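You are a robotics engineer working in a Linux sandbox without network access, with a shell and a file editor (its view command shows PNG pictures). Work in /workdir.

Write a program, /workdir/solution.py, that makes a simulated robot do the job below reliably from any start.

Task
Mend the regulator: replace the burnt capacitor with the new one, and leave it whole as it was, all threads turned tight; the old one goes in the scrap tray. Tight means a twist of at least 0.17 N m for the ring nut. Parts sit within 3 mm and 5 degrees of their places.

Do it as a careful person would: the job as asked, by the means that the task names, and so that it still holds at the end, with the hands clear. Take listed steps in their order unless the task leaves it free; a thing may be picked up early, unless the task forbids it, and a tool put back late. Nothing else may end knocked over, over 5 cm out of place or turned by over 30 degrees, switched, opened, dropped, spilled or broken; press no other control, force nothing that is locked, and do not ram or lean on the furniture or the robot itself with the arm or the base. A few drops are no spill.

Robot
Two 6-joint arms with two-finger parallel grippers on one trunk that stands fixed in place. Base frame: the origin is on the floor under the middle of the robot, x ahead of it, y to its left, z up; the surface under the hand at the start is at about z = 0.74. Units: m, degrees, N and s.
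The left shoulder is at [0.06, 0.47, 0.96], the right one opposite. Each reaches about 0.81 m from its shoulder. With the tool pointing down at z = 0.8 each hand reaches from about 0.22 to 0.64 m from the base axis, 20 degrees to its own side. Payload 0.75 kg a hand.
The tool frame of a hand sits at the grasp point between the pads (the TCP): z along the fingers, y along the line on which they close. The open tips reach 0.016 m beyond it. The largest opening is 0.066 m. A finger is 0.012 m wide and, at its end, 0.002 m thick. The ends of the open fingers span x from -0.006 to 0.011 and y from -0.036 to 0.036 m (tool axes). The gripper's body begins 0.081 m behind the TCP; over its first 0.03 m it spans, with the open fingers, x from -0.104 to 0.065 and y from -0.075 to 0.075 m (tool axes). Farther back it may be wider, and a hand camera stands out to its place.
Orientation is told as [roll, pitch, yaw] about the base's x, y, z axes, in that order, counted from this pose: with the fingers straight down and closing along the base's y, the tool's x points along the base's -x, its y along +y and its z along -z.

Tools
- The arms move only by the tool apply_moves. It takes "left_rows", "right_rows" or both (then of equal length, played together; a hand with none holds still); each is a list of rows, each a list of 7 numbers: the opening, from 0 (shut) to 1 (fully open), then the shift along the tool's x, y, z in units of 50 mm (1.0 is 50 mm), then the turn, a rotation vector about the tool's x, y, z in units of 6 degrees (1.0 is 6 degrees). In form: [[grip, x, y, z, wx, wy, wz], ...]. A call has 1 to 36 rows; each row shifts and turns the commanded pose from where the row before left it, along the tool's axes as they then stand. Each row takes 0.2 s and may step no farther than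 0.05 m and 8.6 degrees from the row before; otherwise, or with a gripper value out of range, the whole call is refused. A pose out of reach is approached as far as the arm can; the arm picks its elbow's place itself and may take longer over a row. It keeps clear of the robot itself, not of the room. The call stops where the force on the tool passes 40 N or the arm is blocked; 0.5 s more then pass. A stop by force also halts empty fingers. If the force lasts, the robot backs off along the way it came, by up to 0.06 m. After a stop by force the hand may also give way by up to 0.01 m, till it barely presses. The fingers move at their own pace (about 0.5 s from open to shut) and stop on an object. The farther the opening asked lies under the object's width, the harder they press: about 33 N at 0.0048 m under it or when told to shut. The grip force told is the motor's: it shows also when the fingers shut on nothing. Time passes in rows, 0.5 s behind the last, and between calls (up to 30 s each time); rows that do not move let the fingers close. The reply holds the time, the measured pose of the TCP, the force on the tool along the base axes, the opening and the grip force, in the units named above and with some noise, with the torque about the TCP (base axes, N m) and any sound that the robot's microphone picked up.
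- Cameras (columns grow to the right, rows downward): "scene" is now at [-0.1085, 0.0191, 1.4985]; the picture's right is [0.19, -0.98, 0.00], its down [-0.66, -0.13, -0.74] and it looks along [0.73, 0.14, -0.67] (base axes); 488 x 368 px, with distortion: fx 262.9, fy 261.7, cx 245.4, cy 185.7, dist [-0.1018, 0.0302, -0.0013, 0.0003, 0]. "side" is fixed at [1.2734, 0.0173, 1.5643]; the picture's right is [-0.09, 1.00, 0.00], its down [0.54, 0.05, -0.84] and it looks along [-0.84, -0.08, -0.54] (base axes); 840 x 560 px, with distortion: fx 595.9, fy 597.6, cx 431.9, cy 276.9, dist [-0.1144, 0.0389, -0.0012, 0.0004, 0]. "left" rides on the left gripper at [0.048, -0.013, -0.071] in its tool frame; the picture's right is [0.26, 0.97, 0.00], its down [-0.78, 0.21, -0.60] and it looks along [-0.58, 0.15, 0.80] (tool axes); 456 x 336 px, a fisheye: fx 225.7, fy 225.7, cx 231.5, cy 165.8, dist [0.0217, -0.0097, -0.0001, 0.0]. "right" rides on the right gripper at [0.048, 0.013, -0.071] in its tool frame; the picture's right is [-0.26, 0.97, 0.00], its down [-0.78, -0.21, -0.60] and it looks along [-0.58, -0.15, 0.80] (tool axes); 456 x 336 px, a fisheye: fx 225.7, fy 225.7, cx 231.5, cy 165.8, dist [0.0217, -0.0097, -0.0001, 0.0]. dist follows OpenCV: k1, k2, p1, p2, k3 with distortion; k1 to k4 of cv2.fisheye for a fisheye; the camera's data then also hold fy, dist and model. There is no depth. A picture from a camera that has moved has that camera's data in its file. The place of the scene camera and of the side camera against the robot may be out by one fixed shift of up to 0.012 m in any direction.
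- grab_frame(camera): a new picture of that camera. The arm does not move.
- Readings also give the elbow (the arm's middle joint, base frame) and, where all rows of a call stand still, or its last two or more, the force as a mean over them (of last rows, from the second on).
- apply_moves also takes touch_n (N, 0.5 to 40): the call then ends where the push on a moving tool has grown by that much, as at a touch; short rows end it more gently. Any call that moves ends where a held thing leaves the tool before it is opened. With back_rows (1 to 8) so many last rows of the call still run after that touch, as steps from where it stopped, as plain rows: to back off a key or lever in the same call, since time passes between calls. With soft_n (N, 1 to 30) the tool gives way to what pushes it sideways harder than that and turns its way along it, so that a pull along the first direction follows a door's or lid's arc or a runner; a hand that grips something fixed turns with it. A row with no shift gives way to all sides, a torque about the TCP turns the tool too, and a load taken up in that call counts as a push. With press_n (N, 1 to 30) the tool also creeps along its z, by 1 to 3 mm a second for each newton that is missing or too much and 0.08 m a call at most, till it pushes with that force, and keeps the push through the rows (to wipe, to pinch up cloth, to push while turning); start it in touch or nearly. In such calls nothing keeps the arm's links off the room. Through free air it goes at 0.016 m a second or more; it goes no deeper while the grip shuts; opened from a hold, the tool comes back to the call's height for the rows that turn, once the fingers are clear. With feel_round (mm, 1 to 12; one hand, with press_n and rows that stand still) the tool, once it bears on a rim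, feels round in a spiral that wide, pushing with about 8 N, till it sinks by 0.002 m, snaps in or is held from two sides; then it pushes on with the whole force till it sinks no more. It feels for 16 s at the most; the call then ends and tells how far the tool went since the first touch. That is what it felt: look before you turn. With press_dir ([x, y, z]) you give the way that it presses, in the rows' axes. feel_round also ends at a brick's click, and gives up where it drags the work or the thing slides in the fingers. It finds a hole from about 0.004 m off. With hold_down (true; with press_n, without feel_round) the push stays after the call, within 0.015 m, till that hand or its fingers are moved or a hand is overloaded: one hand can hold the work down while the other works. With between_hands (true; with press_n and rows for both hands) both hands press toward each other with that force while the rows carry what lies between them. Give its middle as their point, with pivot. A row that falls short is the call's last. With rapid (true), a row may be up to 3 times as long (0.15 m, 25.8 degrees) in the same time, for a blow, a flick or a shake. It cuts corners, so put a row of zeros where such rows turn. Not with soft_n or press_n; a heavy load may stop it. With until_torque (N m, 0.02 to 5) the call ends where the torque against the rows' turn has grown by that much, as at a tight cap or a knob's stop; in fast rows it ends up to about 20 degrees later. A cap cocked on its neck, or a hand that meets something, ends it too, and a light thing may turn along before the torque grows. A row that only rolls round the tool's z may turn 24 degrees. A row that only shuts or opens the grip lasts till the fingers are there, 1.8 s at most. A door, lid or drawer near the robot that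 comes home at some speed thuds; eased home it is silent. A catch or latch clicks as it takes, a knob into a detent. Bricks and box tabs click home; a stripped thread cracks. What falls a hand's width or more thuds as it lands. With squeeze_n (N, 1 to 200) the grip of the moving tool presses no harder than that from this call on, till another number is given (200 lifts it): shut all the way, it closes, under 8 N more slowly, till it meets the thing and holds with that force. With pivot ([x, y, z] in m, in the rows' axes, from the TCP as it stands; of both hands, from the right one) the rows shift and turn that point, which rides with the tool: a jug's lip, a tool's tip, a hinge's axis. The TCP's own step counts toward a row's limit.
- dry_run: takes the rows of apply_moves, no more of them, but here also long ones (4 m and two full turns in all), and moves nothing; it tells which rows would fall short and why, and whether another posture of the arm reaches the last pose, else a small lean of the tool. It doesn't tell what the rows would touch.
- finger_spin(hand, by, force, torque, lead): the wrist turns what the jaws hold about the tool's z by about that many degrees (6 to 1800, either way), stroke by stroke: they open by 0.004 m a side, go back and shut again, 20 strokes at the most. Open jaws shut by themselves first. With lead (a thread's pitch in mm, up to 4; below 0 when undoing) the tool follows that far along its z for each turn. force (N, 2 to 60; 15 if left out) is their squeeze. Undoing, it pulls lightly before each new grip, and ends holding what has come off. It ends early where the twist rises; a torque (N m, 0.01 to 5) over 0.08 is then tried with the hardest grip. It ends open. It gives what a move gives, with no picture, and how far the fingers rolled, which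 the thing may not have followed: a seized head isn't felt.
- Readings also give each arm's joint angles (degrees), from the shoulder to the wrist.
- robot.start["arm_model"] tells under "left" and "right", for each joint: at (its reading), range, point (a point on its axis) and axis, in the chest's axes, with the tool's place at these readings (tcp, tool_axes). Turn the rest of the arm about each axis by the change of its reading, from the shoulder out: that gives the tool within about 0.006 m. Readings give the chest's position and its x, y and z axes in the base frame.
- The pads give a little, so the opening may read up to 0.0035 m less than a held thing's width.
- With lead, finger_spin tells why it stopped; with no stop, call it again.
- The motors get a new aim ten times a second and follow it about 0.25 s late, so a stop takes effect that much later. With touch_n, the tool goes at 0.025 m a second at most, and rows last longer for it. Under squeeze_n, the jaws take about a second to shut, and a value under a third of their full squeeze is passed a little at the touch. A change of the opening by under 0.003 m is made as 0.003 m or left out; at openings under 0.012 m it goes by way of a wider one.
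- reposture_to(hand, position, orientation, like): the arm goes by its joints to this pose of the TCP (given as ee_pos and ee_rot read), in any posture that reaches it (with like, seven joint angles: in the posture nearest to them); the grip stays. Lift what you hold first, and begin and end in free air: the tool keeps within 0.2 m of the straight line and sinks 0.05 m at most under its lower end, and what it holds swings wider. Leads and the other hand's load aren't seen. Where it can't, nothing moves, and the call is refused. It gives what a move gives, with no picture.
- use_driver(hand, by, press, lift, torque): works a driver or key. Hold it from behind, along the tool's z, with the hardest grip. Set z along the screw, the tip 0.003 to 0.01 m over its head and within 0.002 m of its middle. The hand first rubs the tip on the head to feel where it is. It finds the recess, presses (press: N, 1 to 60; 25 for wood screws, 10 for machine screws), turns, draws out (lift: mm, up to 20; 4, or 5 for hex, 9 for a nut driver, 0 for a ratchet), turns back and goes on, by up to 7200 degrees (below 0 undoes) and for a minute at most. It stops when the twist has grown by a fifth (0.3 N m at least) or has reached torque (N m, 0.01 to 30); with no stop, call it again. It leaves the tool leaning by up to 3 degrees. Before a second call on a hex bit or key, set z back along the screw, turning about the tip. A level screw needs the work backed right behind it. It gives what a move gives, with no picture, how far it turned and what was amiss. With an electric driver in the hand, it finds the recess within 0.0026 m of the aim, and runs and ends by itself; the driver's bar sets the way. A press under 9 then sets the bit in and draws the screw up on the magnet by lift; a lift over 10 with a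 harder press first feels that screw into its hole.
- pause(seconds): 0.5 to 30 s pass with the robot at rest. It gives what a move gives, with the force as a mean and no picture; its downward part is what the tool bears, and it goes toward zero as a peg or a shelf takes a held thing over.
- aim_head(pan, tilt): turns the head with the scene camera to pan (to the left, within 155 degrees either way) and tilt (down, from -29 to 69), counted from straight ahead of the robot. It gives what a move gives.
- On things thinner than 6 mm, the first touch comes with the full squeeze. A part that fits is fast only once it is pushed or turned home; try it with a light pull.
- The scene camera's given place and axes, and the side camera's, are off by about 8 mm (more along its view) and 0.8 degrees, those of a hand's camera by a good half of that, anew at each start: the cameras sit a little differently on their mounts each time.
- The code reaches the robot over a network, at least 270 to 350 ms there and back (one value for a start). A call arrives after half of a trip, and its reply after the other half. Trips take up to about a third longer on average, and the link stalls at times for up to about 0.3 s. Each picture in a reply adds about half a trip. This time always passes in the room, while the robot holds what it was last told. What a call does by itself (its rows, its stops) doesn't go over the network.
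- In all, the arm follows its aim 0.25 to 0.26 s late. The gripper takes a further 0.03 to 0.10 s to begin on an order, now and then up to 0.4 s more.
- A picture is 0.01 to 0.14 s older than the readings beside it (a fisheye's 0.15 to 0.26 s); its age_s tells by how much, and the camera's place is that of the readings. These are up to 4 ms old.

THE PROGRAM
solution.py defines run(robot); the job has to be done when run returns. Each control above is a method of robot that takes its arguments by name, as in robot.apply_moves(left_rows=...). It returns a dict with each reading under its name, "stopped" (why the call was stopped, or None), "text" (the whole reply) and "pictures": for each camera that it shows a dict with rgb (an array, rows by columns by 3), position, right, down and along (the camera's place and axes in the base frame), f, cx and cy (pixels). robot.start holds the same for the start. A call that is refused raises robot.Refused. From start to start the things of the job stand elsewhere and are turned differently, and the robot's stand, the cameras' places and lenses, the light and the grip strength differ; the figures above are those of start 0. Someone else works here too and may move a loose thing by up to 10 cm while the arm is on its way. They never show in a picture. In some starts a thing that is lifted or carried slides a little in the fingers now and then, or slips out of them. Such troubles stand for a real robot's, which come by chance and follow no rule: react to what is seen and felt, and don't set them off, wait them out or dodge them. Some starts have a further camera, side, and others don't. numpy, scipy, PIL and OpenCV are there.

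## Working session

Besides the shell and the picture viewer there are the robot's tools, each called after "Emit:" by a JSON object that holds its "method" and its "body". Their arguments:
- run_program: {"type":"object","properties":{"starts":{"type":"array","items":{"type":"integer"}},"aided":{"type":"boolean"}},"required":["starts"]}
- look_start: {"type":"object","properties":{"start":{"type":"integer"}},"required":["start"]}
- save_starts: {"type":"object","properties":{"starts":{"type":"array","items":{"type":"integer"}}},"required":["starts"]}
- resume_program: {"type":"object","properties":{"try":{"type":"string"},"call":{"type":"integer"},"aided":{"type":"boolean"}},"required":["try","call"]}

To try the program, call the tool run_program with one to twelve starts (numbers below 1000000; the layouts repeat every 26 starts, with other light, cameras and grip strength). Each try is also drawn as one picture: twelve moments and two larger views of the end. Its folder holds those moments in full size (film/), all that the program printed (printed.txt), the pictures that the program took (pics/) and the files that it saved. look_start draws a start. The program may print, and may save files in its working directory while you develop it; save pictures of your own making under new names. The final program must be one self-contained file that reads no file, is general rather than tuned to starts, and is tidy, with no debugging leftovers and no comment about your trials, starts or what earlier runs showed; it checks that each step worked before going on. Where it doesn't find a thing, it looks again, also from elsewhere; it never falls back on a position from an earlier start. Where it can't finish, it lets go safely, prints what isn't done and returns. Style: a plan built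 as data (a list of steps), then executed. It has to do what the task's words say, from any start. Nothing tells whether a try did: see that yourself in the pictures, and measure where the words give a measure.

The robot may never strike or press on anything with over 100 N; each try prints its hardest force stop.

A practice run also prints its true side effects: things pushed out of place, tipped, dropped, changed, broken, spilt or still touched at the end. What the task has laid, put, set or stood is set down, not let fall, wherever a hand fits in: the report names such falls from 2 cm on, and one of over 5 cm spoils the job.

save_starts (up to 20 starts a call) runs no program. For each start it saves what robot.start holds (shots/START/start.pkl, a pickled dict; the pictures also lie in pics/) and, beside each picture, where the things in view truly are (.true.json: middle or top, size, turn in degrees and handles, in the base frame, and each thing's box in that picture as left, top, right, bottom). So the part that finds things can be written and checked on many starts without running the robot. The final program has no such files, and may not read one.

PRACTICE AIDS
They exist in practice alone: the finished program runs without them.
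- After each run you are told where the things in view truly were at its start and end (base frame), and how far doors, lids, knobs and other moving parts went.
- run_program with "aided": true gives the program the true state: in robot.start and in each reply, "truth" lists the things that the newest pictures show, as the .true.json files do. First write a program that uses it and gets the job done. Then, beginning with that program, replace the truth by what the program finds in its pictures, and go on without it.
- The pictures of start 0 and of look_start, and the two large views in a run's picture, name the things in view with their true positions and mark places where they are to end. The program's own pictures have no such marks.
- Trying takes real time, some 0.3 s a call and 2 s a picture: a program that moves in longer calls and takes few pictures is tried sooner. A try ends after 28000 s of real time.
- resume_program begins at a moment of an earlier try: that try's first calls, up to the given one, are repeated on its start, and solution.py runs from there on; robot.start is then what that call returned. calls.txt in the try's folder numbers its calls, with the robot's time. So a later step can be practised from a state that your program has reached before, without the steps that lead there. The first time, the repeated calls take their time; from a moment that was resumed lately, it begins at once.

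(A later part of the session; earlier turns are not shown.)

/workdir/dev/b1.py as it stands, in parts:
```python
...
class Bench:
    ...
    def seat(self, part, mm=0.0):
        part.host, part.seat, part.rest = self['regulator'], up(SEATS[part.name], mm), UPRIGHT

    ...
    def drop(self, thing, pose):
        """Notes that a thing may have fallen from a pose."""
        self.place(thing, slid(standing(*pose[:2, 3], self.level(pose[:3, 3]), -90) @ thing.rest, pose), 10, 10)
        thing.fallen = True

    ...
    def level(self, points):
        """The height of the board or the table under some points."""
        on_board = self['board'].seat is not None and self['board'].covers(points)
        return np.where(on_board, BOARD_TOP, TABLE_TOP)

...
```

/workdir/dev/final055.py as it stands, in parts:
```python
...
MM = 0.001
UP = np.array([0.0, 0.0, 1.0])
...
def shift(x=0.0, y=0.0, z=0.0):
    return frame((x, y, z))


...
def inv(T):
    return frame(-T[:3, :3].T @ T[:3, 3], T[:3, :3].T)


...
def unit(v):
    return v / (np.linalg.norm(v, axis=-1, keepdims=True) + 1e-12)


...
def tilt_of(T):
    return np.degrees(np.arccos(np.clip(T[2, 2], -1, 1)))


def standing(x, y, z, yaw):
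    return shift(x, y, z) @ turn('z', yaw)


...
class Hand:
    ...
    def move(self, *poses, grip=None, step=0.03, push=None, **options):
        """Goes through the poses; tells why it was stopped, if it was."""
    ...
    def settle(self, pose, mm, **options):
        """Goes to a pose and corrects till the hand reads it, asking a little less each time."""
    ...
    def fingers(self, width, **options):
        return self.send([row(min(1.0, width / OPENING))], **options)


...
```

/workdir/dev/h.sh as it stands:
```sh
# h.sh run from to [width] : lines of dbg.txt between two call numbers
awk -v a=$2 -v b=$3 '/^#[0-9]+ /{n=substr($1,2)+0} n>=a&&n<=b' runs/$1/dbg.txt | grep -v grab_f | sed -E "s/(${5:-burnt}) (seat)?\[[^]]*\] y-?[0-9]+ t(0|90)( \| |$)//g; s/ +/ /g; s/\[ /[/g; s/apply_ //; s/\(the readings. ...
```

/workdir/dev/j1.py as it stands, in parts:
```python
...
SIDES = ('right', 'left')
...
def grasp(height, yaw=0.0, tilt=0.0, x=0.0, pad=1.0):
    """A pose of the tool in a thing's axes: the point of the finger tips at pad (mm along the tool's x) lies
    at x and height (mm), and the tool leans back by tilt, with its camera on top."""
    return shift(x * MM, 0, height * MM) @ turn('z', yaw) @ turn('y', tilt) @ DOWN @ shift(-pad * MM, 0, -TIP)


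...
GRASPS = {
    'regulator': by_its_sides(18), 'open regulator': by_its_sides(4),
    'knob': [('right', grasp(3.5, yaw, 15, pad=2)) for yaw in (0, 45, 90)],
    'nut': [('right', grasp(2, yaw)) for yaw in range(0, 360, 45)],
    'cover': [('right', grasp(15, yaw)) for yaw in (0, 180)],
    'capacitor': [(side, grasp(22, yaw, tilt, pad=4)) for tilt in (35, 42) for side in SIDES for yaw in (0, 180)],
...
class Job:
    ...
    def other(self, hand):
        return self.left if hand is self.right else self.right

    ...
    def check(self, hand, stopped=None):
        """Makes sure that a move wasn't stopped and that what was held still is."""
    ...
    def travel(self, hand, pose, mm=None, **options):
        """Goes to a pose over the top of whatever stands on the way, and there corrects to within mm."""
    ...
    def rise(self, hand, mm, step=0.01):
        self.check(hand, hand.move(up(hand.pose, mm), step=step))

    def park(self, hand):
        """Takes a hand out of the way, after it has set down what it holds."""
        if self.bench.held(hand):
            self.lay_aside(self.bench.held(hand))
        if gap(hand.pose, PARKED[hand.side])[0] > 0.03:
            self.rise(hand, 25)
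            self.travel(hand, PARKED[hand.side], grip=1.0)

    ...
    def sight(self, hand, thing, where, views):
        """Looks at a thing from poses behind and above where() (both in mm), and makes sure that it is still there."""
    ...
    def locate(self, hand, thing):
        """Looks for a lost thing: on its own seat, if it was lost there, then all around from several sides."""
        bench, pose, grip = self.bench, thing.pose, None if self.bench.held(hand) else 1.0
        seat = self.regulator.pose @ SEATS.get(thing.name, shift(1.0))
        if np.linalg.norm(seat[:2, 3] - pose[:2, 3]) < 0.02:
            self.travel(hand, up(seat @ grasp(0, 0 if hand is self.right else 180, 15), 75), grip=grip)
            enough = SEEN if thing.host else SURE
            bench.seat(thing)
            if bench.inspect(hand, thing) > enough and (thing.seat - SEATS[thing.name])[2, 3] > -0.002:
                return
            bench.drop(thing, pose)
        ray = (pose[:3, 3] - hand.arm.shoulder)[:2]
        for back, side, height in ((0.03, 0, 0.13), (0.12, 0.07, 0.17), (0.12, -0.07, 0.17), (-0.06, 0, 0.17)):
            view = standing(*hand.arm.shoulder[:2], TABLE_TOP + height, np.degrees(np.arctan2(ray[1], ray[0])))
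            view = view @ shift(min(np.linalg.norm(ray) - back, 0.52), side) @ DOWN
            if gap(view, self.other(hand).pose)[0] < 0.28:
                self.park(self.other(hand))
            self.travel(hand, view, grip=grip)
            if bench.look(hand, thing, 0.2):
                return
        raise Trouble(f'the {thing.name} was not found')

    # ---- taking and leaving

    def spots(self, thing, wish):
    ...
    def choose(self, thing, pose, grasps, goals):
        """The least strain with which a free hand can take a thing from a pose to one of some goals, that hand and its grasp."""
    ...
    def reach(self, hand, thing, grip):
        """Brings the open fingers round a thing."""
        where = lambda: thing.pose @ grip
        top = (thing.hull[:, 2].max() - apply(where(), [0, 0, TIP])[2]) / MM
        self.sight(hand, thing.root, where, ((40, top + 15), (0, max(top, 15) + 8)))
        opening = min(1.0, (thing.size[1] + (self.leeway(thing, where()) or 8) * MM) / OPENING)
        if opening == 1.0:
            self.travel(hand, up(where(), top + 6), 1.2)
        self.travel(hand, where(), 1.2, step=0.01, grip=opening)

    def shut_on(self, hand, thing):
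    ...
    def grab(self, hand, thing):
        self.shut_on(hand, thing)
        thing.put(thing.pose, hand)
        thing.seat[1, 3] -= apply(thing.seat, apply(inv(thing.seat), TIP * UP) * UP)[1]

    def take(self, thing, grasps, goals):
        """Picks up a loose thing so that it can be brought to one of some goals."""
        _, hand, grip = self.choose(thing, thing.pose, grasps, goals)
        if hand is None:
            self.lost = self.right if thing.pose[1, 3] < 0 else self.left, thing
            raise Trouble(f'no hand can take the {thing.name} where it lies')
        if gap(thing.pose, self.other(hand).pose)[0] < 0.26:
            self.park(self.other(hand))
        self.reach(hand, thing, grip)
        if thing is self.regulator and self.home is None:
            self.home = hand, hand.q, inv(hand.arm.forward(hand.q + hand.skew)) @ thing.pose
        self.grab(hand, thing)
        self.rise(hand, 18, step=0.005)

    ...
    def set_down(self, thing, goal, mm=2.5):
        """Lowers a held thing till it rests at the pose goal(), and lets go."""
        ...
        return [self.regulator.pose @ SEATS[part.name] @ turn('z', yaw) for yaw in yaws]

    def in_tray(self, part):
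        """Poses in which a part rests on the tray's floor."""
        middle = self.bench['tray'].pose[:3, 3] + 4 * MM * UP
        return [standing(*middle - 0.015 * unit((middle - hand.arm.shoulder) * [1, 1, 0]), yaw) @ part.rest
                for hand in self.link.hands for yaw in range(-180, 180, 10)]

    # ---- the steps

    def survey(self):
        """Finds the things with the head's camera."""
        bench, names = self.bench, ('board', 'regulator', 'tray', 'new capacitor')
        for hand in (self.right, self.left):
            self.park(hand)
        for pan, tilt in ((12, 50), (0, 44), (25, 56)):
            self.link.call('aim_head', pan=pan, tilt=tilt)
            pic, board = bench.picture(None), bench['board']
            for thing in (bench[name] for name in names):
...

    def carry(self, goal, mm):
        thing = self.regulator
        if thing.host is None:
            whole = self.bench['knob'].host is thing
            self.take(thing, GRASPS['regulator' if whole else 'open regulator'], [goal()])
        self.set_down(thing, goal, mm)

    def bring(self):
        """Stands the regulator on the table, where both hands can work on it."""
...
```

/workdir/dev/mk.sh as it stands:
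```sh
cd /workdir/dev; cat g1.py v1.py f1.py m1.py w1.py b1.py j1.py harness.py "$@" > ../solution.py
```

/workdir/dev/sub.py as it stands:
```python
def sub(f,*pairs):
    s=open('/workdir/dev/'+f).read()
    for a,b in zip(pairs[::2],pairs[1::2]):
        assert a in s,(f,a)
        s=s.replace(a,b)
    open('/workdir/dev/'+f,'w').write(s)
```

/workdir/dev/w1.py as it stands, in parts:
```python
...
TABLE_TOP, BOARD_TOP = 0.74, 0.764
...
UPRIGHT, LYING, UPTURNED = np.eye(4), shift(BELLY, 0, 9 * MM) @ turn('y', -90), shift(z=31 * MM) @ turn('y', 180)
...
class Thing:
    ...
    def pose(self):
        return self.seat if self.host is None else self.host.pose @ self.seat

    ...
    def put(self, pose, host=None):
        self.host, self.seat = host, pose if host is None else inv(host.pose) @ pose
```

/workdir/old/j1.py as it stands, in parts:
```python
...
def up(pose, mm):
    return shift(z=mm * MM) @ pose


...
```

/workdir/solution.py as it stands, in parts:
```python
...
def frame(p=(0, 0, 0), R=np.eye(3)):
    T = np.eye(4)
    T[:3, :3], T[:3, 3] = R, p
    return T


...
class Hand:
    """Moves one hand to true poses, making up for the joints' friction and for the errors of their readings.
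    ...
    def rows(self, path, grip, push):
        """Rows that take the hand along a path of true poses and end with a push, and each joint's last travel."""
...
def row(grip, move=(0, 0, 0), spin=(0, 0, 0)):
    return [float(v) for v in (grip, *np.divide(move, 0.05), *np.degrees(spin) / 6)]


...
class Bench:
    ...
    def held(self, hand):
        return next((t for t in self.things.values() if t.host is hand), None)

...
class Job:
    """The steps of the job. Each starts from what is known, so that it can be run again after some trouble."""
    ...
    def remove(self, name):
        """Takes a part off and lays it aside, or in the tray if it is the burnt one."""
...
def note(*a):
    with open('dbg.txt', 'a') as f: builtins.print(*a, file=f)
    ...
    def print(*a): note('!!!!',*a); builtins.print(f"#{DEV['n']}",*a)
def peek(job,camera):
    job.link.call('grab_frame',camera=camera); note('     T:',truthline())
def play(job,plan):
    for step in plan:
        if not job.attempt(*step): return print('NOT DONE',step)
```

```bash
cd /workdir; sh dev/h.sh 057_start89 5 18 260; sed -n 1,140p dev/v1.py
```

```text
#5 aim_he t=13.3 pan=12 tilt=50 
 T: cover seat[0 0 0] y0 t0 | new c [427 -25 766] y-90 t0 | nut seat[0 0 0] y0 t0 | knob seat[0 0 0] y0 t0 | regul [442 115 764] y-90 t0
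 search board [521.9 104.8 740. ][0. 0. -90.6] 0.67 0.3s
 search regulator [435.4 104. 764. ][0. 0. -90.5] 0.69 1.2s
 search tray [432.3 -131.2 764. ][0. 0. -89.5] 0.74 0.2s
 search new capacitor [418.1 -35.4 764. ][0. 0. -94.7] 0.79 0.4s
== checkpoint 6 survey
===== bring ()
#7 t=20.2 L17 [439.6 113.5 893.8][-0.3 9.6 89.5] F[-10.9 10.3 -0.5] T[-13 -30 -1] w65.9 g0 
 T: cover seat[0 0 0] y0 t0 | new c [427 -25 766] y-90 t0 | nut seat[0 0 0] y0 t0 | knob seat[0 0 0] y0 t0 | regul [442 115 764] y-90 t0
 search regulator [440.6 115.6 764. ][0. 0. -90.4] 0.9 3.7s
 look left regulator True {'board': 0.59, 'regul': 0.91} eps [-0.1 -0.1 -0.1 0. -0. 0. ] rel [12.4 -7. -0.8 1. 0.4 -0.1] err [2.4 1. -0.8]
#9 t=27.2 L5 [443.7 116.7 850.1][0.3 9.9 89.5] F[0.4 -0.6 4.8] T[26 24 -9] w65.9 g0 
 T: cover seat[0 0 0] y0 t0 | new c [427 -25 766] y-90 t0 | nut seat[0 0 0] y0 t0 | knob seat[0 0 0] y0 t0 | regul [442 115 764] y-90 t0
 look left regulator True {'board': 0.76, 'regul': 0.89} eps [0. 0. -0.1 0. -0.1 -0. ] rel [-0.1 0.1 -0.2 0.1 0.1 -0. ] err [2.7 1. -0.9]
#11 t=29.8 L4 [444.1 117. 847.2][0.3 9.8 89.4] F[-0.9 -0.4 4.3] T[24 21 -4] w65.9 g0 
#12 t=32.3 L8 [444.5 117. 798.4][-0.3 10.1 89. ] F[2.1 -1.1 5.4] T[22 24 -4] w65.9 g0 
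#13 t=34.1 L1 [444.4 117.1 798.2][-0.3 10.1 89. ] F[0.4 0.2 5.6] T[18 30 -5] w57.0 g33 
#14 t=36.3 L7 [445.7 116.2 815.6][-0.2 10.1 88.9] F[0.9 -1.5 -10.4] T[-24 -22 8] w57.0 g32 
#15 t=39.9 L15 [314.3 -17.1 844.6][-0.4 9.6 89.6] F[4.8 -9.2 0.1] T[25 18 -3] w0.0 g25 STOP stopped in row 12 (left hand): the held thing left the tool; the commanded pose is now the measured ['stopped in row 12 (left hand): the held thing left the tool; the c
#16 pause t=41.2 seconds=0.5 
!!!! bring: the regulator slipped out of the fingers
== checkpoint 16 trouble
#17 t=49.5 L33 [301.7 9. 871. ][0.1 -0.1 -62.1] F[7.5 -13.6 -3.2] T[-14 -13 3] w65.9 g0 
 T: cover seat[-1 5 -11] y0 t90 | new c [427 -25 766] y-90 t0 | nut seat[-1 -15 -26] y0 t90 | knob seat[0 -30 -39] y0 t90 | regul [281 16 740] y-88 t90
 search regulator [303.7 20. 740. ][0. 0. -87.9] 0.21 23.5s
 look left regulator False {'board': 0.64, 'tray': 0.6, 'new c': 0.5} eps [-0.4 0. 0.6 -0.2 0. 0. ] rel [2.4 -1.7 1. 0.1 -0.5 1. ] err [33.4 -33.8 -2.3]


# ---------------------------------------------------------------- pictures

def features(rgb):
    """Log brightness and two log colour ratios; shadows hardly change the ratios."""
    v = np.log(np.asarray(rgb, np.float32) + 20.0)
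    return np.stack([v.mean(-1), 4 * (v[..., 0] - v[..., 1]), 3 * (v[..., 1] - v[..., 2])], -1)


COLOURS = {
    'unknown': (128, 128, 128), 'table': (200, 170, 128), 'board': (150, 126, 110), 'cream': (215, 213, 185),
    'slate': (80, 84, 92), 'black': (42, 42, 44), 'brass': (175, 135, 55), 'red': (200, 52, 52),
    'green': (58, 118, 78), 'white': (225, 223, 210), 'blue': (45, 85, 160),
    'board edge': (110, 88, 62), 'brown': (125, 82, 58), 'polished brass': (215, 185, 90), 'gloss': (42, 42, 44),
    'hole': (105, 88, 62), 'ink': (150, 150, 135), 'red ink': (210, 160, 140), 'shaded cream': (165, 158, 130),
}
GLARE = {'polished brass': (235, 232, 220), 'gloss': (130, 130, 140), 'shaded cream': COLOURS['cream']}
MATERIALS = list(COLOURS)
SHADES = features([(colour, GLARE.get(name, colour)) for name, colour in COLOURS.items()])


class Picture:
    def __init__(self, data):
        self.data = data
        self.rgb = np.asarray(data['rgb'])
        self.size = self.rgb.shape[:2]
        self.smooth = cv2.GaussianBlur(self.rgb.astype(np.float32), (0, 0), 0.7)
        self.told = frame(data['position'], nearest_rotation(np.array([data[k] for k in ('right', 'down', 'along')]).T))
        self.blocked = np.zeros(self.size, bool)
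        if data['model'] == 'fisheye':
            v, u = np.indices(self.size)
            self.blocked = np.hypot(u - data['cx'], v - data['cy']) > 1.04 * data['f']

    def project(self, X):
        """Pixels of points that are given in the camera's axes."""
        d, k = self.data, self.data['dist']
        if d['model'] == 'fisheye':
            r = np.hypot(X[..., 0], X[..., 1]) + 1e-12
            th = np.arctan2(r, X[..., 2])
            t2 = np.minimum(th * th, 3.0)
            s = th * (1 + t2 * (k[0] + t2 * (k[1] + t2 * (k[2] + t2 * k[3])))) / r
            a, b = X[..., 0] * s, X[..., 1] * s
        else:
            z = np.maximum(X[..., 2], 1e-3)
            x, y = X[..., 0] / z, X[..., 1] / z
            r2 = np.minimum(x * x + y * y, 4.0)
            s = 1 + r2 * (k[0] + r2 * (k[1] + r2 * k[4]))
            a = x * s + 2 * k[2] * x * y + k[3] * (r2 + 2 * x * x)
            b = y * s + k[2] * (r2 + 2 * y * y) + 2 * k[3] * x * y
        return np.stack([d['f'] * a + d['cx'], d['fy'] * b + d['cy']], -1)

    def open_at(self, uv):
        """Which pixels lie inside the picture and clear of the fingers."""
        u, v = np.round(uv[..., 0]).astype(int), np.round(uv[..., 1]).astype(int)
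        inside = (u > 2) & (u < self.size[1] - 3) & (v > 2) & (v < self.size[0] - 3)
        return inside & ~self.blocked[np.where(inside, v, 0), np.where(inside, u, 0)]

    def hiding(self, hulls):
        """This picture with the convex hulls of some sets of points (in the camera's axes) blocked out."""
        mask, t = np.zeros(self.size, np.uint8), np.linspace(0, 1, 6)[:, None, None, None]
        for corners in hulls:
            points = (corners[None, :, None] * t + corners[None, None, :] * (1 - t)).reshape(-1, 3)
            points = points[points[:, 2] > 0.005]
            if len(points):
                cv2.fillConvexPoly(mask, cv2.convexHull(np.round(self.project(points)).astype(np.int32)), 1)
        pic = copy.copy(self)
        pic.blocked = self.blocked | (cv2.dilate(mask, np.ones((5, 5), np.uint8)) > 0)
        return pic

    def sample(self, uv):
        flat = uv.reshape(-1, uv.shape[-2], 2).astype(np.float32)
        return cv2.remap(self.smooth, flat, None, cv2.INTER_LINEAR, borderMode=cv2.BORDER_REPLICATE).reshape(*uv.shape[:-1], 3)


# ---------------------------------------------------------------- shapes (sizes in mm)

def corners(lo, hi):
    return np.array(list(itertools.product(*zip(lo, hi))))


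class Box:
    """A block. Its edges are sampled every step (never, if that is 0), leaving out rounded corners."""

    def __init__(self, x, y, z, material, step=3.0, sides=None, corner=0.0):
        self.lo, self.hi = np.array([x, y, z], float).T * MM
        self.materials = np.array([MATERIALS.index(m) for m in (sides or material, sides or material, material)])
        points, along = [np.zeros((0, 3))], [np.zeros((0, 3))]
        for a in range(0 if not step else 2 if corner else 3):
            lo, hi = self.lo[a] + corner * MM, self.hi[a] - corner * MM
            n = max(1, int((hi - lo) / (step * MM)))
            for i in (self.lo, self.hi):
                for j in (self.lo, self.hi):
                    p = np.empty((n, 3))
                    p[:, a] = lo + (np.arange(n) + 0.5) / n * (hi - lo)
                    p[:, (a + 1) % 3], p[:, (a + 2) % 3] = i[(a + 1) % 3], j[(a + 2) % 3]
                    points.append(p)
                    along.append(np.tile(np.eye(3)[a], (n, 1)))
        self.points, self.along = np.vstack(points), np.vstack(along)

    def edges(self, eye):
        return self.points, self.along

    def hit(self, eye, rays):
        rays = np.where(abs(rays) < 1e-9, 1e-9, rays)
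        a, b = (self.lo - eye) / rays, (self.hi - eye) / rays
        near = np.minimum(a, b)
        t = near.max(1)
        return np.where((t < np.maximum(a, b).min(1)) & (t > 0), t, np.inf), near.argmax(1)


class Drum:
    """An upright cylinder."""

    def __init__(self, radius, z, material, step=1.5, x=0.0, sides=None):
        self.centre, self.radius, self.z = np.array([x, 0.0]) * MM, radius * MM, np.array(z, float) * MM
        self.materials, self.step = np.array([MATERIALS.index(m) for m in (sides or material, sides or material, material)]), step

    def edges(self, eye):
        if not self.step:
            return np.zeros((0, 3)), np.zeros((0, 3))
        n = max(8, int(2 * np.pi * self.radius / (self.step * MM)))
        m = max(1, int((self.z[1] - self.z[0]) / (self.step * MM)))
        ring = np.arange(n) * 2 * np.pi / n
        d = eye[:2] - self.centre
        side = np.arctan2(d[1], d[0]) + np.array([-1, 1]) * np.arccos(min(1.0, self.radius / (np.hypot(*d) + 1e-9)))
        a = np.r_[ring, ring, np.repeat(side, m)]
        z = np.r_[np.repeat(self.z, n), np.tile(self.z[0] + (np.arange(m) + 0.5) / m * (self.z[1] - self.z[0]), 2)]
        along = np.c_[-np.sin(a), np.cos(a), 0 * a]
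        along[2 * n:] = UP
        return np.c_[self.centre + self.radius * np.c_[np.cos(a), np.sin(a)], z], along

    def hit(self, eye, rays):
        o = eye[:2] - self.centre
        a, b = (rays[:, :2] ** 2).sum(1) + 1e-12, rays[:, :2] @ o
        disc = b * b - a * (o @ o - self.radius ** 2)
        root = np.sqrt(np.maximum(disc, 0))
        caps = (self.z - eye[2]) / np.where(abs(rays[:, 2:]) < 1e-9, 1e-9, rays[:, 2:])
        wall = (-b - root) / a
        t = np.maximum(wall, caps.min(1))
```

View /workdir/runs/057_start89/film.png

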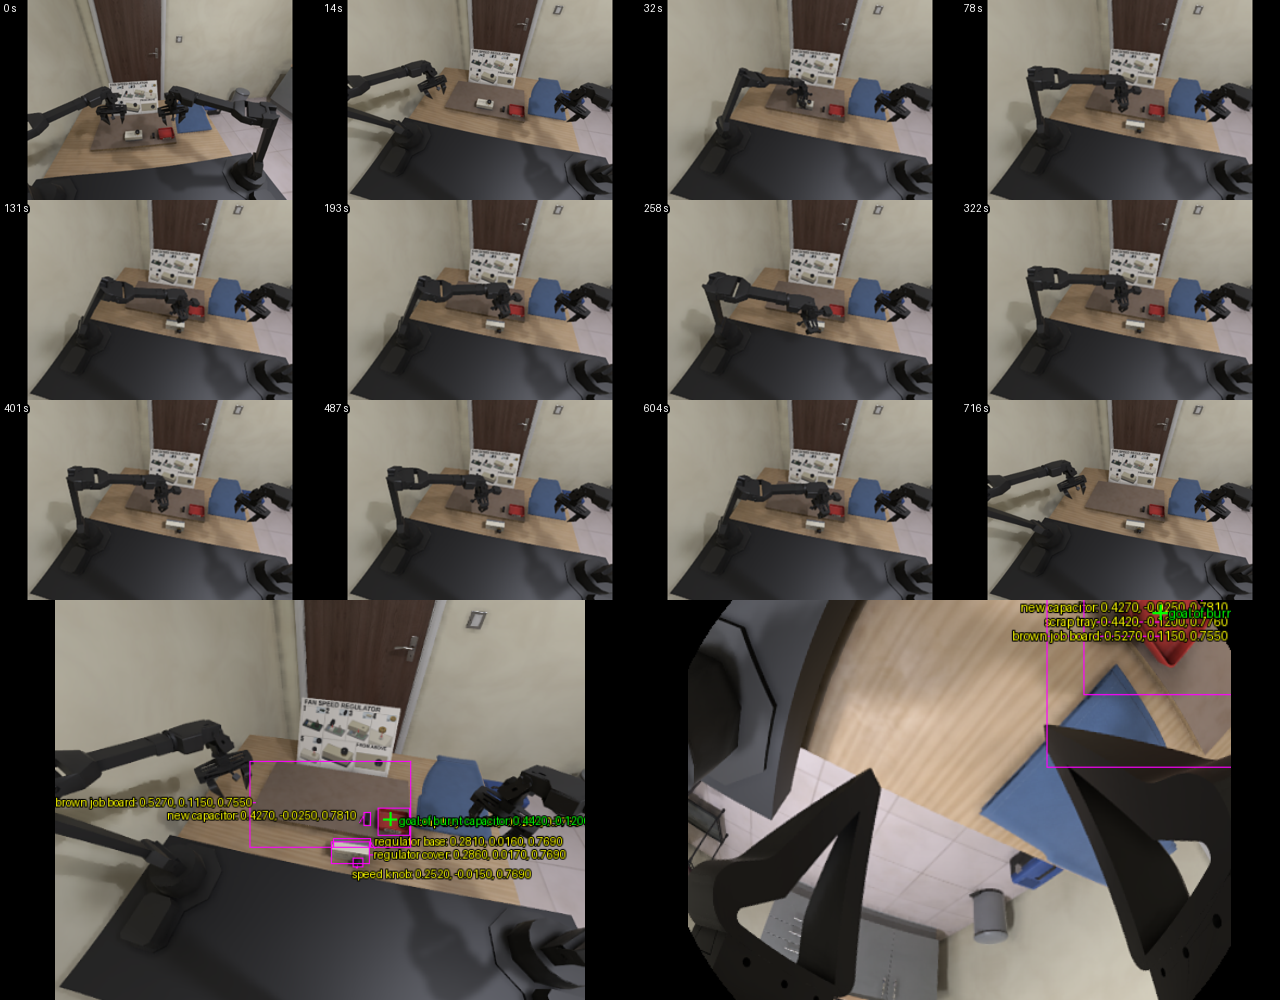

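```bash
cd /workdir/dev; cat sub.py; cat > /tmp/ed1.py <<'EOF'
from sub import sub
sub('j1.py',
'''        if opening == 1.0:
            self.travel(hand, up(where(), top + 6), 1.2)
        self.travel(hand, where(), 1.2, step=0.01, grip=opening)
''',
'''        if opening < 1.0:
            return self.travel(hand, where(), 1.2, step=0.01, grip=opening)
        along_its_sides = unit(UP - thing.pose[2, 1] * thing.pose[:3, 1])
        self.travel(hand, shift(*along_its_sides * (top + 6) * MM) @ where(), 1.2)
        self.check(hand, hand.settle(where(), 1.2, step=0.01))
''',
'''        thing.put(thing.pose, hand)
        thing.seat[1, 3] -=''',
'''        thing.put(thing.pose, hand)
        thing.fallen = False
        thing.seat[1, 3] -=''',
'''    def take(self, thing, grasps, goals):
        """Picks up a loose thing so that it can be brought to one of some goals."""
        _, hand, grip = self.choose(thing, thing.pose, grasps, goals)
''',
'''    def assign(self, thing, grasps, goals):
        """The hand and the grasp for a loose thing that is to go to one of some goals. The other hand makes room."""
        _, hand, grip = self.choose(thing, thing.pose, grasps, goals)
''',
'''            self.park(self.other(hand))
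        self.reach(hand, thing, grip)
''',
'''            self.park(self.other(hand))
        return hand, grip

    def take(self, thing, grasps, goals):
        """Picks up a loose thing so that it can be brought to one of some goals."""
        hand, grip = self.assign(thing, grasps, goals)
        self.reach(hand, thing, grip)
''',
'''    # ---- the steps

''',
'''    def stand_up(self, thing):
        """Tips the regulator from its side back onto its foot, with the tips of the shut fingers."""
        pokes = [(side, shift(z=0.062) @ inv(thing.rest) @ grasp(47, yaw, 0, -12)) for side in SIDES for yaw in range(0, 360, 90)]
        hand, poke = self.assign(thing, pokes, [thing.pose @ shift(z=-0.054)])
        self.sight(hand, thing, lambda: thing.pose @ poke, ((0, 70), (0, 35)))
        self.travel(hand, up(thing.pose @ poke, 30), grip=0.0)
        self.travel(hand, thing.pose @ poke, 2.0, step=0.01)
        hand.move(thing.pose @ shift(z=-0.054) @ poke, step=0.005)
        pose, thing.rest = thing.pose @ shift(z=-thing.size[1] / 2) @ inv(thing.rest), UPRIGHT
        self.bench.drop(thing, pose)
        self.lost = hand, thing
        self.rise(hand, 40)
        self.locate(hand, thing)
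        self.lost = None

    def carry(self, goal, mm):
        """Carries the regulator to the pose goal(): low, and squarely over the board's edge."""
        thing = self.regulator
        if thing.host is None:
            if tilt_of(thing.pose) > 60:
                self.stand_up(thing)
            whole = self.bench['knob'].host is thing
            self.take(thing, GRASPS['regulator' if whole else 'open regulator'], [goal()])
            thing.rest = UPRIGHT
        near, far = sorted((thing.pose[:3, 3], goal()[:3, 3]), key=lambda point: point[0])
        if self.bench.level(near) < self.bench.level(far) and abs(near[1] - far[1]) > 0.03:
            self.travel(thing.host, standing(near[0], far[1], BOARD_TOP + 0.02, -90) @ inv(thing.seat))
        self.set_down(thing, goal, mm)

    # ---- the steps

''',
'''    def carry(self, goal, mm):
        thing = self.regulator
        if thing.host is None:
            whole = self.bench['knob'].host is thing
            self.take(thing, GRASPS['regulator' if whole else 'open regulator'], [goal()])
        self.set_down(thing, goal, mm)

''', '')
EOF
PYTHONPATH=. python3 /tmp/ed1.py; grep -n "def carry" j1.py; cat t60.py; cat inject.txt
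```

```text
def sub(f,*pairs):
    s=open('/workdir/dev/'+f).read()
    for a,b in zip(pairs[::2],pairs[1::2]):
        assert a in s,(f,a)
        s=s.replace(a,b)
    open('/workdir/dev/'+f,'w').write(s)
422:    def carry(self, goal, mm):
exec(open('/workdir/dev/off.py').read())
import glob
ims=[]
for f in sorted(glob.glob('../runs/057_start89/k_0[12]*.pkl'))[1:5]+sorted(glob.glob('../runs/041_start47/k_49*.pkl'))+sorted(glob.glob('../runs/034_start5/k_02[01].pkl')):
    b,hand,t,pic,tp=loadk(f); t.fallen=True
    t0=time.process_time()
    r=b.look(hand,t,0.2); 
    sc=agreement(pic,hand.pose@hand.mount,b.whole(t),t.pose,b.scene(hand))
    print(f[8:],r,round(sc,2),apply(t.pose,[0,0,.031])*1e3,fmo(t.pose),round(time.process_time()-t0))
    ims.append(cv2.resize(draw(pic,hand.pose@hand.mount,b.scene(hand)),None,fx=.7,fy=.7,interpolation=cv2.INTER_AREA))
grid(ims,3)
[[('refit knob','turn',7),('remove burnt capacitor','drop',.1)],
 [('refit knob','turn',-7),('refit new capacitor','drop',.1)],
 [('refit nut','drop',.5),('bring','drop',.1)],
 [('replace','drop',.5)],
 [('refit new capacitor','drop',.9),('replace','drop',.1)],
 [('remove burnt capacitor','drop',.3),('refit nut','drop',.9)],
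]
```

```bash
cd /workdir/dev; cat > x10.py <<'EOF'
# the regulator is let go over the board's edge, for testing the recovery
def run(robot):
    todo=eval(open('/workdir/dev/inject10.txt').read())
    for i,plan in enumerate(todo):
        try: os.mkdir(f'/workdir/dev/lock/{i}'); break
        except FileExistsError: continue
    builtins.print('INJECT',plan); note('INJECT',plan)
    plan=list(plan); state={'step':None}
    att=Job.attempt
    def attempt(self,step,*a,**k):
        state['step']=step; state['job']=self
        return att(self,step,*a,**k)
    Job.attempt=attempt
    send=Hand.send
    def snd(self,rows,**o):
        job=state.get('job')
        if job and job.bench.held(self) is job.regulator:
            for p in plan:
                if p[0]!=state['step']: continue
                edge=job.bench['board'].pose[0,3]-0.16+p[1]*MM
                T=self.pose; xs=[(T@job.regulator.seat)[0,3]]
                for r in rows:
                    T=T@frame(np.array(r[1:4])*.05,Rotation.from_rotvec(np.radians(np.array(r[4:])*6)).as_matrix()); xs.append((T@job.regulator.seat)[0,3])
                ks=[k for k in range(len(rows)) if (xs[k]-edge)*(xs[k+1]-edge)<0]
                if not ks: continue
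                k=ks[0]; f=(edge-xs[k])/(xs[k+1]-xs[k]); plan.remove(p)
                part=[rows[k][0]]+[v*f for v in rows[k][1:]]
                if p[2]:
                    send(self,rows[:k]+[part]+[[1.0]+r[1:] for r in rows[k+1:k+4]])
                else:
                    send(self,rows[:k]+[part]); self.move(up(self.pose,p[3] if len(p)>3 else 0.1)); send(self,[row(1.0)])
                self.move(up(self.pose,25),grip=1.0); send(self,[row(0)])
                note('INJECTED drop',p); peek(job,'scene'); return 'the held thing left the tool'
        return send(self,rows,**o)
    Hand.send=snd
    job=Job(robot)
    play(job,[('survey',),('bring',),('replace',),('withdraw',)])
    peek(job,'scene')
EOF
cat > inject10.txt <<'EOF'
[[('bring',-5,False),('replace',-15,False)],
 [('bring',10,True),('replace',-25,True)],
 [('bring',-22,False),('replace',-8,False,20)],
 [('bring',-15,False,20),('replace',-40,True)],
 [('bring',30,True),('replace',-2,False)],
 [('bring',-10,False),('replace',-25,False,25)],
]
EOF
rm -rf lock/*; sh mk.sh x10.py; cd ..; python3 -c "import ast;ast.parse(open('solution.py').read())"
```

```text
(no output)
```

Emit:
{"method": "run_program", "body": {"starts": [89,47,5,2,3,4], "aided": true}}

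```text
start 89: the program ran to its end; ended at 502 s after 302 calls; force stops 0; side effects: regulator base was pushed out of place; picture: runs/058_start89/film.png
truly, at the start (base frame, m): regulator cover middle [0.442, 0.115, 0.79], turned -90.0 degrees; new capacitor middle [0.427, -0.025, 0.781], turned -90.0 degrees; ring nut middle [0.442, 0.085, 0.81], turned -90.0 degrees; speed knob middle [0.442, 0.085, 0.825], turned -90.0 degrees; scrap tray top [0.442, -0.12, 0.768], turned -90.0 degrees; regulator base middle [0.442, 0.115, 0.795], turned -90.0 degrees; scrap tray middle [0.442, -0.12, 0.776], turned -90.0 degrees; brown job board middle [0.527, 0.115, 0.755], turned -90.0 degrees
truly, at the end (base frame, m): regulator cover middle [0.339, 0.118, 0.778], turned -89.0 degrees; new capacitor middle [0.427, -0.025, 0.781], turned -90.0 degrees; speed knob middle [0.321, 0.087, 0.807], turned -89.0 degrees; scrap tray top [0.442, -0.12, 0.768], turned -90.0 degrees; regulator base middle [0.337, 0.118, 0.782], turned -89.0 degrees; brown job board middle [0.527, 0.115, 0.755], turned -90.0 degrees; scrap tray middle [0.442, -0.12, 0.776], turned -90.0 degrees
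INJECT [('bring', -5, False), ('replace', -15, False)]
#27 bring: the regulator slipped out of the fingers
#67 replace: the regulator slipped out of the fingers
#93 replace: the fingers missed the regulator
#119 replace: the fingers missed the regulator
#145 replace: the fingers missed the regulator
#171 replace: the fingers missed the regulator
#197 replace: the fingers missed the regulator
#223 replace: the fingers missed the regulator
#249 replace: the fingers missed the regulator
#275 replace: the fingers missed the regulator
#301 replace: the fingers missed the regulator
#301 NOT DONE ('replace',)

start 47: the program ran to its end; ended at 682 s after 132 calls; force stops 2, the hardest at 40 N; side effects: regulator base tipped; regulator base was pushed out of place; picture: runs/058_start47/film.png
truly, at the start (base frame, m): regulator cover middle [0.442, 0.065, 0.79], turned -90.0 degrees; new capacitor middle [0.427, -0.075, 0.781], turned -90.0 degrees; speed knob middle [0.442, 0.035, 0.825], turned -90.0 degrees; scrap tray top [0.442, -0.17, 0.768], turned -90.0 degrees; scrap tray middle [0.442, -0.17, 0.776], turned -90.0 degrees; regulator base middle [0.442, 0.065, 0.795], turned -90.0 degrees; brown job board middle [0.527, 0.065, 0.755], turned -90.0 degrees
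truly, at the end (base frame, m): regulator cover middle [0.335, 0.004, 0.769], turned -97.0 degrees; new capacitor middle [0.429, -0.076, 0.781], turned -90.0 degrees; ring nut middle [0.311, -0.024, 0.769], turned -97.0 degrees; speed knob middle [0.297, -0.022, 0.769], turned -97.0 degrees; scrap tray top [0.444, -0.171, 0.768], turned -90.0 degrees; regulator base middle [0.33, 0.004, 0.769], turned -97.0 degrees; brown job board middle [0.528, 0.064, 0.755], turned -90.0 degrees; scrap tray middle [0.444, -0.171, 0.776], turned -90.0 degrees; leaflet middle [0.797, 0.065, 0.873], turned -90.0 degrees
INJECT [('bring', -15, False, 20), ('replace', -40, True)]
#25 bring: the regulator slipped out of the fingers
#37 bring: no hand can take the regulator where it lies
#49 bring: no hand can take the regulator where it lies
#61 bring: no hand can take the regulator where it lies
#74 bring: no hand can take the regulator where it lies
#91 bring: no hand can take the regulator where it lies
#107 bring: no hand can take the regulator where it lies
#119 bring: no hand can take the regulator where it lies
#131 bring: no hand can take the regulator where it lies
#131 NOT DONE ('bring',)

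start 5: the program ran to its end; ended at 686 s after 110 calls; force stops 5, the hardest at 40 N; side effects: regulator base tipped; regulator base was pushed out of place; picture: runs/058_start5/film.png
truly, at the start (base frame, m): regulator cover middle [0.492, 0.165, 0.79], turned -90.0 degrees; new capacitor middle [0.477, 0.025, 0.781], turned -90.0 degrees; speed knob middle [0.492, 0.135, 0.825], turned -90.0 degrees; scrap tray top [0.492, -0.07, 0.768], turned -90.0 degrees; scrap tray middle [0.492, -0.07, 0.776], turned -90.0 degrees; regulator base middle [0.492, 0.165, 0.795], turned -90.0 degrees; brown job board middle [0.577, 0.165, 0.755], turned -90.0 degrees
truly, at the end (base frame, m): regulator cover middle [0.395, 0.143, 0.769], turned -90.0 degrees; new capacitor middle [0.481, 0.023, 0.781], turned -90.0 degrees; ring nut middle [0.375, 0.112, 0.769], turned -90.0 degrees; speed knob middle [0.361, 0.112, 0.769], turned -90.0 degrees; scrap tray top [0.497, -0.072, 0.768], turned -90.0 degrees; regulator base middle [0.39, 0.143, 0.769], turned -90.0 degrees; brown job board middle [0.581, 0.163, 0.755], turned -90.0 degrees; scrap tray middle [0.497, -0.072, 0.776], turned -90.0 degrees; leaflet middle [0.85, 0.159, 0.873], turned -90.0 degrees
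INJECT [('bring', 10, True), ('replace', -25, True)]
#21 bring: the regulator slipped out of the fingers
#33 bring: no hand can take the regulator where it lies
#49 bring: no hand can take the regulator where it lies
#65 bring: no hand can take the regulator where it lies
#81 bring: no hand can take the regulator where it lies
#97 bring: no hand can take the regulator where it lies
#109 bring: no hand can take the regulator where it lies
#109 NOT DONE ('bring',)

start 2: the program ran to its end; ended at 890 s after 158 calls; force stops 5, the hardest at 40 N; side effects: regulator base tipped; regulator base was pushed out of place; picture: runs/058_start2/film.png
truly, at the start (base frame, m): regulator cover middle [0.492, 0.165, 0.79], turned -90.0 degrees; new capacitor middle [0.477, 0.025, 0.781], turned -90.0 degrees; ring nut middle [0.492, 0.135, 0.81], turned -90.0 degrees; speed knob middle [0.492, 0.135, 0.825], turned -90.0 degrees; scrap tray top [0.492, -0.07, 0.768], turned -90.0 degrees; scrap tray middle [0.492, -0.07, 0.776], turned -90.0 degrees; regulator base middle [0.492, 0.165, 0.795], turned -90.0 degrees; brown job board middle [0.577, 0.165, 0.755], turned -90.0 degrees
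truly, at the end (base frame, m): regulator cover middle [0.399, 0.143, 0.769], turned -89.0 degrees; new capacitor middle [0.485, 0.021, 0.781], turned -90.0 degrees; ring nut middle [0.379, 0.113, 0.769], turned -89.0 degrees; speed knob middle [0.365, 0.113, 0.769], turned -89.0 degrees; scrap tray top [0.502, -0.074, 0.768], turned -89.0 degrees; regulator base middle [0.394, 0.143, 0.769], turned -89.0 degrees; brown job board middle [0.585, 0.162, 0.755], turned -89.0 degrees; scrap tray middle [0.502, -0.074, 0.776], turned -89.0 degrees
INJECT [('bring', -22, False), ('replace', -8, False, 20)]
#25 bring: the regulator slipped out of the fingers
#64 replace: the regulator slipped out of the fingers
#77 replace: no hand can take the regulator where it lies
#93 replace: no hand can take the regulator where it lies
#109 replace: no hand can take the regulator where it lies
#125 replace: no hand can take the regulator where it lies
#141 replace: no hand can take the regulator where it lies
#157 replace: no hand can take the regulator where it lies
#157 NOT DONE ('replace',)

start 3: the program ran to its end; ended at 670 s after 139 calls; force stops 8, the hardest at 40 N; side effects: regulator base tipped; regulator base was pushed out of place; picture: runs/058_start3/film.png
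truly, at the start (base frame, m): regulator cover middle [0.492, 0.115, 0.79], turned -90.0 degrees; new capacitor middle [0.477, -0.025, 0.781], turned -90.0 degrees; speed knob middle [0.492, 0.085, 0.825], turned -90.0 degrees; scrap tray top [0.492, -0.12, 0.768], turned -90.0 degrees; scrap tray middle [0.492, -0.12, 0.776], turned -90.0 degrees; regulator base middle [0.492, 0.115, 0.795], turned -90.0 degrees; brown job board middle [0.577, 0.115, 0.755], turned -90.0 degrees
truly, at the end (base frame, m): regulator cover middle [0.395, 0.063, 0.769], turned -90.0 degrees; new capacitor middle [0.482, -0.027, 0.781], turned -90.0 degrees; ring nut middle [0.376, 0.033, 0.769], turned -90.0 degrees; speed knob middle [0.361, 0.033, 0.769], turned -90.0 degrees; scrap tray top [0.498, -0.122, 0.768], turned -90.0 degrees; regulator base middle [0.391, 0.063, 0.769], turned -90.0 degrees; brown job board middle [0.582, 0.113, 0.755], turned -89.0 degrees; scrap tray middle [0.498, -0.122, 0.776], turned -90.0 degrees; leaflet middle [0.848, 0.109, 0.873], turned -90.0 degrees
INJECT [('bring', 30, True), ('replace', -2, False)]
#22 bring: the regulator slipped out of the fingers
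#34 bring: no hand can take the regulator where it lies
#47 bring: no hand can take the regulator where it lies
#63 bring: no hand can take the regulator where it lies
#75 bring: no hand can take the regulator where it lies
#88 bring: no hand can take the regulator where it lies
#100 bring: no hand can take the regulator where it lies
#112 bring: no hand can take the regulator where it lies
#125 bring: no hand can take the regulator where it lies
#138 bring: no hand can take the regulator where it lies
#138 NOT DONE ('bring',)

start 4: the program ran to its end; ended at 717 s after 134 calls; force stops 7, the hardest at 40 N; side effects: regulator base tipped; regulator base was pushed out of place; picture: runs/058_start4/film.png
truly, at the start (base frame, m): regulator cover middle [0.442, 0.115, 0.79], turned -90.0 degrees; new capacitor middle [0.427, -0.025, 0.781], turned -90.0 degrees; speed knob middle [0.442, 0.085, 0.825], turned -90.0 degrees; scrap tray top [0.442, -0.12, 0.768], turned -90.0 degrees; scrap tray middle [0.442, -0.12, 0.776], turned -90.0 degrees; regulator base middle [0.442, 0.115, 0.795], turned -90.0 degrees; brown job board middle [0.527, 0.115, 0.755], turned -90.0 degrees
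truly, at the end (base frame, m): regulator cover middle [0.346, 0.083, 0.769], turned -89.0 degrees; new capacitor middle [0.432, -0.027, 0.781], turned -90.0 degrees; ring nut middle [0.326, 0.053, 0.769], turned -89.0 degrees; speed knob middle [0.311, 0.053, 0.769], turned -89.0 degrees; scrap tray top [0.448, -0.123, 0.768], turned -90.0 degrees; regulator base middle [0.341, 0.083, 0.769], turned -89.0 degrees; brown job board middle [0.532, 0.113, 0.755], turned -89.0 degrees; scrap tray middle [0.448, -0.123, 0.776], turned -90.0 degrees
INJECT [('bring', -10, False), ('replace', -25, False, 25)]
#22 bring: the regulator slipped out of the fingers
#34 bring: no hand can take the regulator where it lies
#46 bring: no hand can take the regulator where it lies
#63 bring: no hand can take the regulator where it lies
#75 bring: no hand can take the regulator where it lies
#91 bring: no hand can take the regulator where it lies
#104 bring: no hand can take the regulator where it lies
#117 bring: no hand can take the regulator where it lies
#133 bring: no hand can take the regulator where it lies
#133 NOT DONE ('bring',)
```

```bash
cd /workdir; sh dev/h.sh 058_start47 14 50 230 'new c' | grep -v "^ T:.*xxx" | head -90
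```

```text
#14 t=40.0 L4 [443.5 74.1 797.9][-0.1 10. 91.1] F[-9.7 8.3 1.1] T[-12 -16 -3] w66.0 g0 
#15 t=41.7 L4 [440.6 76.2 793.3][0.1 9.9 91.1] F[13.3 -12.6 -5. ] T[8 27 0] w66.0 g0 
#16 t=43.5 L4 [442. 74.8 798.8][-0. 10.1 91. ] F[1.2 -1.1 -6. ] T[-16 -23 2] w66.0 g0 
#17 t=45.3 L1 [442.1 74.4 799.6][-0. 10.1 91. ] F[4.7 -3.5 -0.7] T[8 -4 -2] w56.7 g33 
#18 t=47.6 L7 [444.6 72.6 824.3][-0.9 10.4 91. ] F[2.8 -1.2 -9.6] T[-27 -17 9] w56.7 g33 
#19 t=49.9 L7 [355.2 76.1 818.8][0. 9.8 90.4] F[10.3 -13.2 -8.1] T[15 24 -1] w56.7 g33 
#20 t=51.6 L4 [355.1 76. 837.8][-0. 9.8 90.3] F[2.4 -3.3 -9.8] T[-21 -15 8] w56.7 g33 
#21 t=52.8 L1 [355.4 75.2 840.7][-0. 10. 90.3] F[1. -1.6 -8.1] T[-12 -27 -1] w66.0 g0 
#22 t=54.6 L4 [356.6 74.4 865.9][-0.3 10.2 90.2] F[2.5 -3. -6.7] T[-22 -11 6] w66.0 g0 
#23 t=56.0 L1 [356.2 73.8 868.3][-0.3 10.4 90.1] F[-0.8 0.9 -6.3] T[-31 -13 7] w0.0 g23 
INJECTED drop ('bring', -15, False, 20)
 T: cover seat[0 4 -11] y0 t90 | nut seat[0 -16 -26] y0 t90 | knob seat[0 -30 -39] y0 t90 | regul [281 69 740] y-90 t90
#25 pause t=58.0 seconds=0.5 
!!!! bring: the regulator slipped out of the fingers
== checkpoint 25 trouble
#26 t=65.9 L33 [337.2 98.7 870.4][0. -0.1 -53.1] F[7.2 -8.7 -3.6] T[-19 -3 8] w66.0 g0 
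 T: cover seat[0 4 -11] y0 t90 | nut seat[0 -16 -26] y0 t90 | knob seat[0 -30 -39] y0 t90 | regul [281 69 740] y-90 t90
 search regulator [311.1 76.3 740. ][0. 0. -89.4] 0.69 lying 70.8s
 look left regulator True {'board': 0.47, 'tray': 0.81, 'regul': 0.68, 'new c': 0.75} eps [0.1 -0. 0.4 -0.3 0. -0. ] rel [4.7 121.2 -156.9 -90. -0.8 0.1] err [30.3 7.1 0.5]
#28 t=100.0 L13 [249.2 88. 875.3][0.2 -0.2 -89.2] F[3. -6.2 -4. ] T[-31 -4 10] w66.0 g0 
 T: cover seat[0 4 -11] y0 t90 | nut seat[0 -16 -26] y0 t90 | knob seat[0 -30 -39] y0 t90 | regul [281 69 740] y-90 t90
 look left regulator True {'board': 0.7, 'tray': 0.51, 'regul': 0.6} eps [-0.6 -0.2 0.6 -0.2 0.1 -0.1] rel [0.7 0.5 0.6 -0.1 -0. 0.1] err [30.6 6.7 0.4]
#30 t=103.1 L5 [249.3 87.1 836.2][0.2 0.1 -89.6] F[0.2 -1.1 4.4] T[28 5 -6] w66.0 g0 
 T: cover seat[0 4 -11] y0 t90 | nut seat[0 -16 -26] y0 t90 | knob seat[0 -30 -39] y0 t90 | regul [281 69 740] y-90 t90
 look left regulator True {'board': 0.69, 'tray': 0.55, 'regul': 0.57} eps [-0.4 -0.3 -0.1 -0.1 0.1 -0.1] rel [0.6 -0.8 -0. 0. 0. -0.1] err [30.7 6.7 0.2]
#32 t=106.3 L4 [248.9 86.9 831.2][-0.1 0.4 -90. ] F[-0.2 0.8 2.7] T[31 4 -5] w0.0 g26 
#33 t=108.4 L6 [249. 86.6 801.6][-0.2 0.4 -90.1] F[1.3 -1.7 5.1] T[33 9 -11] w0.0 g25 
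#34 t=112.1 L14 [300.8 85. 804.9][-0.3 -0.3 -89.4] F[-7.2 9.2 2.7] T[-26 -12 8] w0.0 g26 
#35 t=114.5 L8 [303.3 84.7 846.2][0.1 -0.7 -89.6] F[-0.9 -1.7 -7.7] T[-28 -13 8] w0.0 g26 
#36 t=118.5 L13 [322.3 99.7 871.8][-0. -0.2 -54.8] F[0. -0.5 -6.6] T[-28 -12 5] w66.0 g0 
 T: cover seat[0 4 -11] y0 t90 | nut seat[0 -15 -26] y0 t90 | knob seat[0 -30 -39] y0 t90 | regul [314 64 740] y-107 t90
 search regulator [344.7 62.9 740. ][0. 0. -105.9] 0.58 lying 62.9s
 look left regulator True {'board': 0.47, 'tray': 0.66, 'regul': 0.58, 'new c': 0.71} eps [0.5 0.5 0.7 -0.1 0.1 -0.1] rel [-6.2 122. -101. -89.3 12.8 12.8] err [30.6 -1.1 0.9]
!!!! bring: no hand can take the regulator where it lies
== checkpoint 37 trouble
#38 t=150.7 L4 [329. 88.5 870.4][-0.1 0. -54.8] F[-6.6 9.5 -0.5] T[-23 -8 1] w66.0 g0 
 T: cover seat[0 4 -11] y0 t90 | nut seat[0 -15 -26] y0 t90 | knob seat[0 -30 -39] y0 t90 | regul [314 64 740] y-107 t90
 look left regulator True {'board': 0.48, 'tray': 0.61, 'regul': 0.52, 'new c': 0.76} eps [0.4 0.1 0.5 -0.2 -0. -0.1] rel [-0. -0.1 -0. 0.1 0.1 0.1] err [30.4 -1.5 0.9]
#40 t=156.8 L15 [287.6 91.6 872.9][-0.1 0.2 -105.9] F[8.4 -12.1 -3.1] T[17 -2 -3] w66.0 g0 
 T: cover seat[0 4 -11] y0 t90 | nut seat[0 -15 -26] y0 t90 | knob seat[0 -30 -39] y0 t90 | regul [314 64 740] y-107 t90
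 look left regulator True {'board': 0.61, 'regul': 0.55} eps [-0.1 -0. 0.2 -0.1 0.2 0. ] rel [0.2 -0.2 0.4 -0.3 0.1 0. ] err [30.4 -1.6 0.8]
#42 t=161.7 L5 [288.4 89.7 838.3][0. -0.2 -105.8] F[0.5 -0.3 4.1] T[25 17 1] w66.0 g0 
 T: cover seat[0 4 -11] y0 t90 | nut seat[0 -15 -26] y0 t90 | knob seat[0 -30 -39] y0 t90 | regul [314 64 740] y-107 t90
 look left regulator True {'board': 0.65, 'regul': 0.51} eps [-0.3 -0.1 -0.1 -0.1 0.2 -0. ] rel [0.1 -0.3 0.1 -0. -0.1 0. ] err [30.1 -1.7 0.7]
#44 t=167.0 L4 [287.1 91.1 832.7][0.3 0. -106.1] F[0.7 -0.7 4.8] T[21 21 5] w0.0 g22 
#45 t=169.1 L6 [288. 89. 803.6][0.1 0.1 -106.1] F[0.2 -0.3 4.6] T[28 8 -8] w0.0 g23 
#46 t=172.8 L14 [319.7 66.5 806.5][-1. 0.2 -107.3] F[-16.8 15.3 8.6] T[-2 -20 8] w0.0 g23 
#47 t=175.3 L8 [339.1 71.9 855.3][1. -1.1 -106.2] F[0.8 -2.6 -7.4] T[-28 -9 4] w0.0 g23 
#48 t=179.6 L15 [353. 78.8 865.6][-0.1 0.8 -53.5] F[-2.9 3.8 1.9] T[-1 10 3] w66.0 g0 
 T: cover seat[-1 5 -11] y0 t90 | nut seat[0 -15 -25] y0 t90 | knob seat[-1 -30 -39] y0 t90 | regul [314 51 740] y-89 t90
 search regulator [345.4 59.1 740. ][0. 0. -88.1] 0.69 lying 78.5s
 look left regulator True {'board': 0.5, 'tray': 0.91, 'regul': 0.69, 'new c': 0.73} eps [0.5 -0.1 -0.2 -0.1 -0. 0.1] rel [-1.6 121.4 -110.4 -89. -14.1 -14. ] err [31.7 7.6 0.8]
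!!!! bring: no hand can take the regulator where it lies
== checkpoint 49 trouble
#50 t=212.6 L7 [330.4 83.6 873.4][0.1 -0.6 -54.9] F[9.1 -12.4 -1.9] T[24 22 3] w66.0 g0 
```

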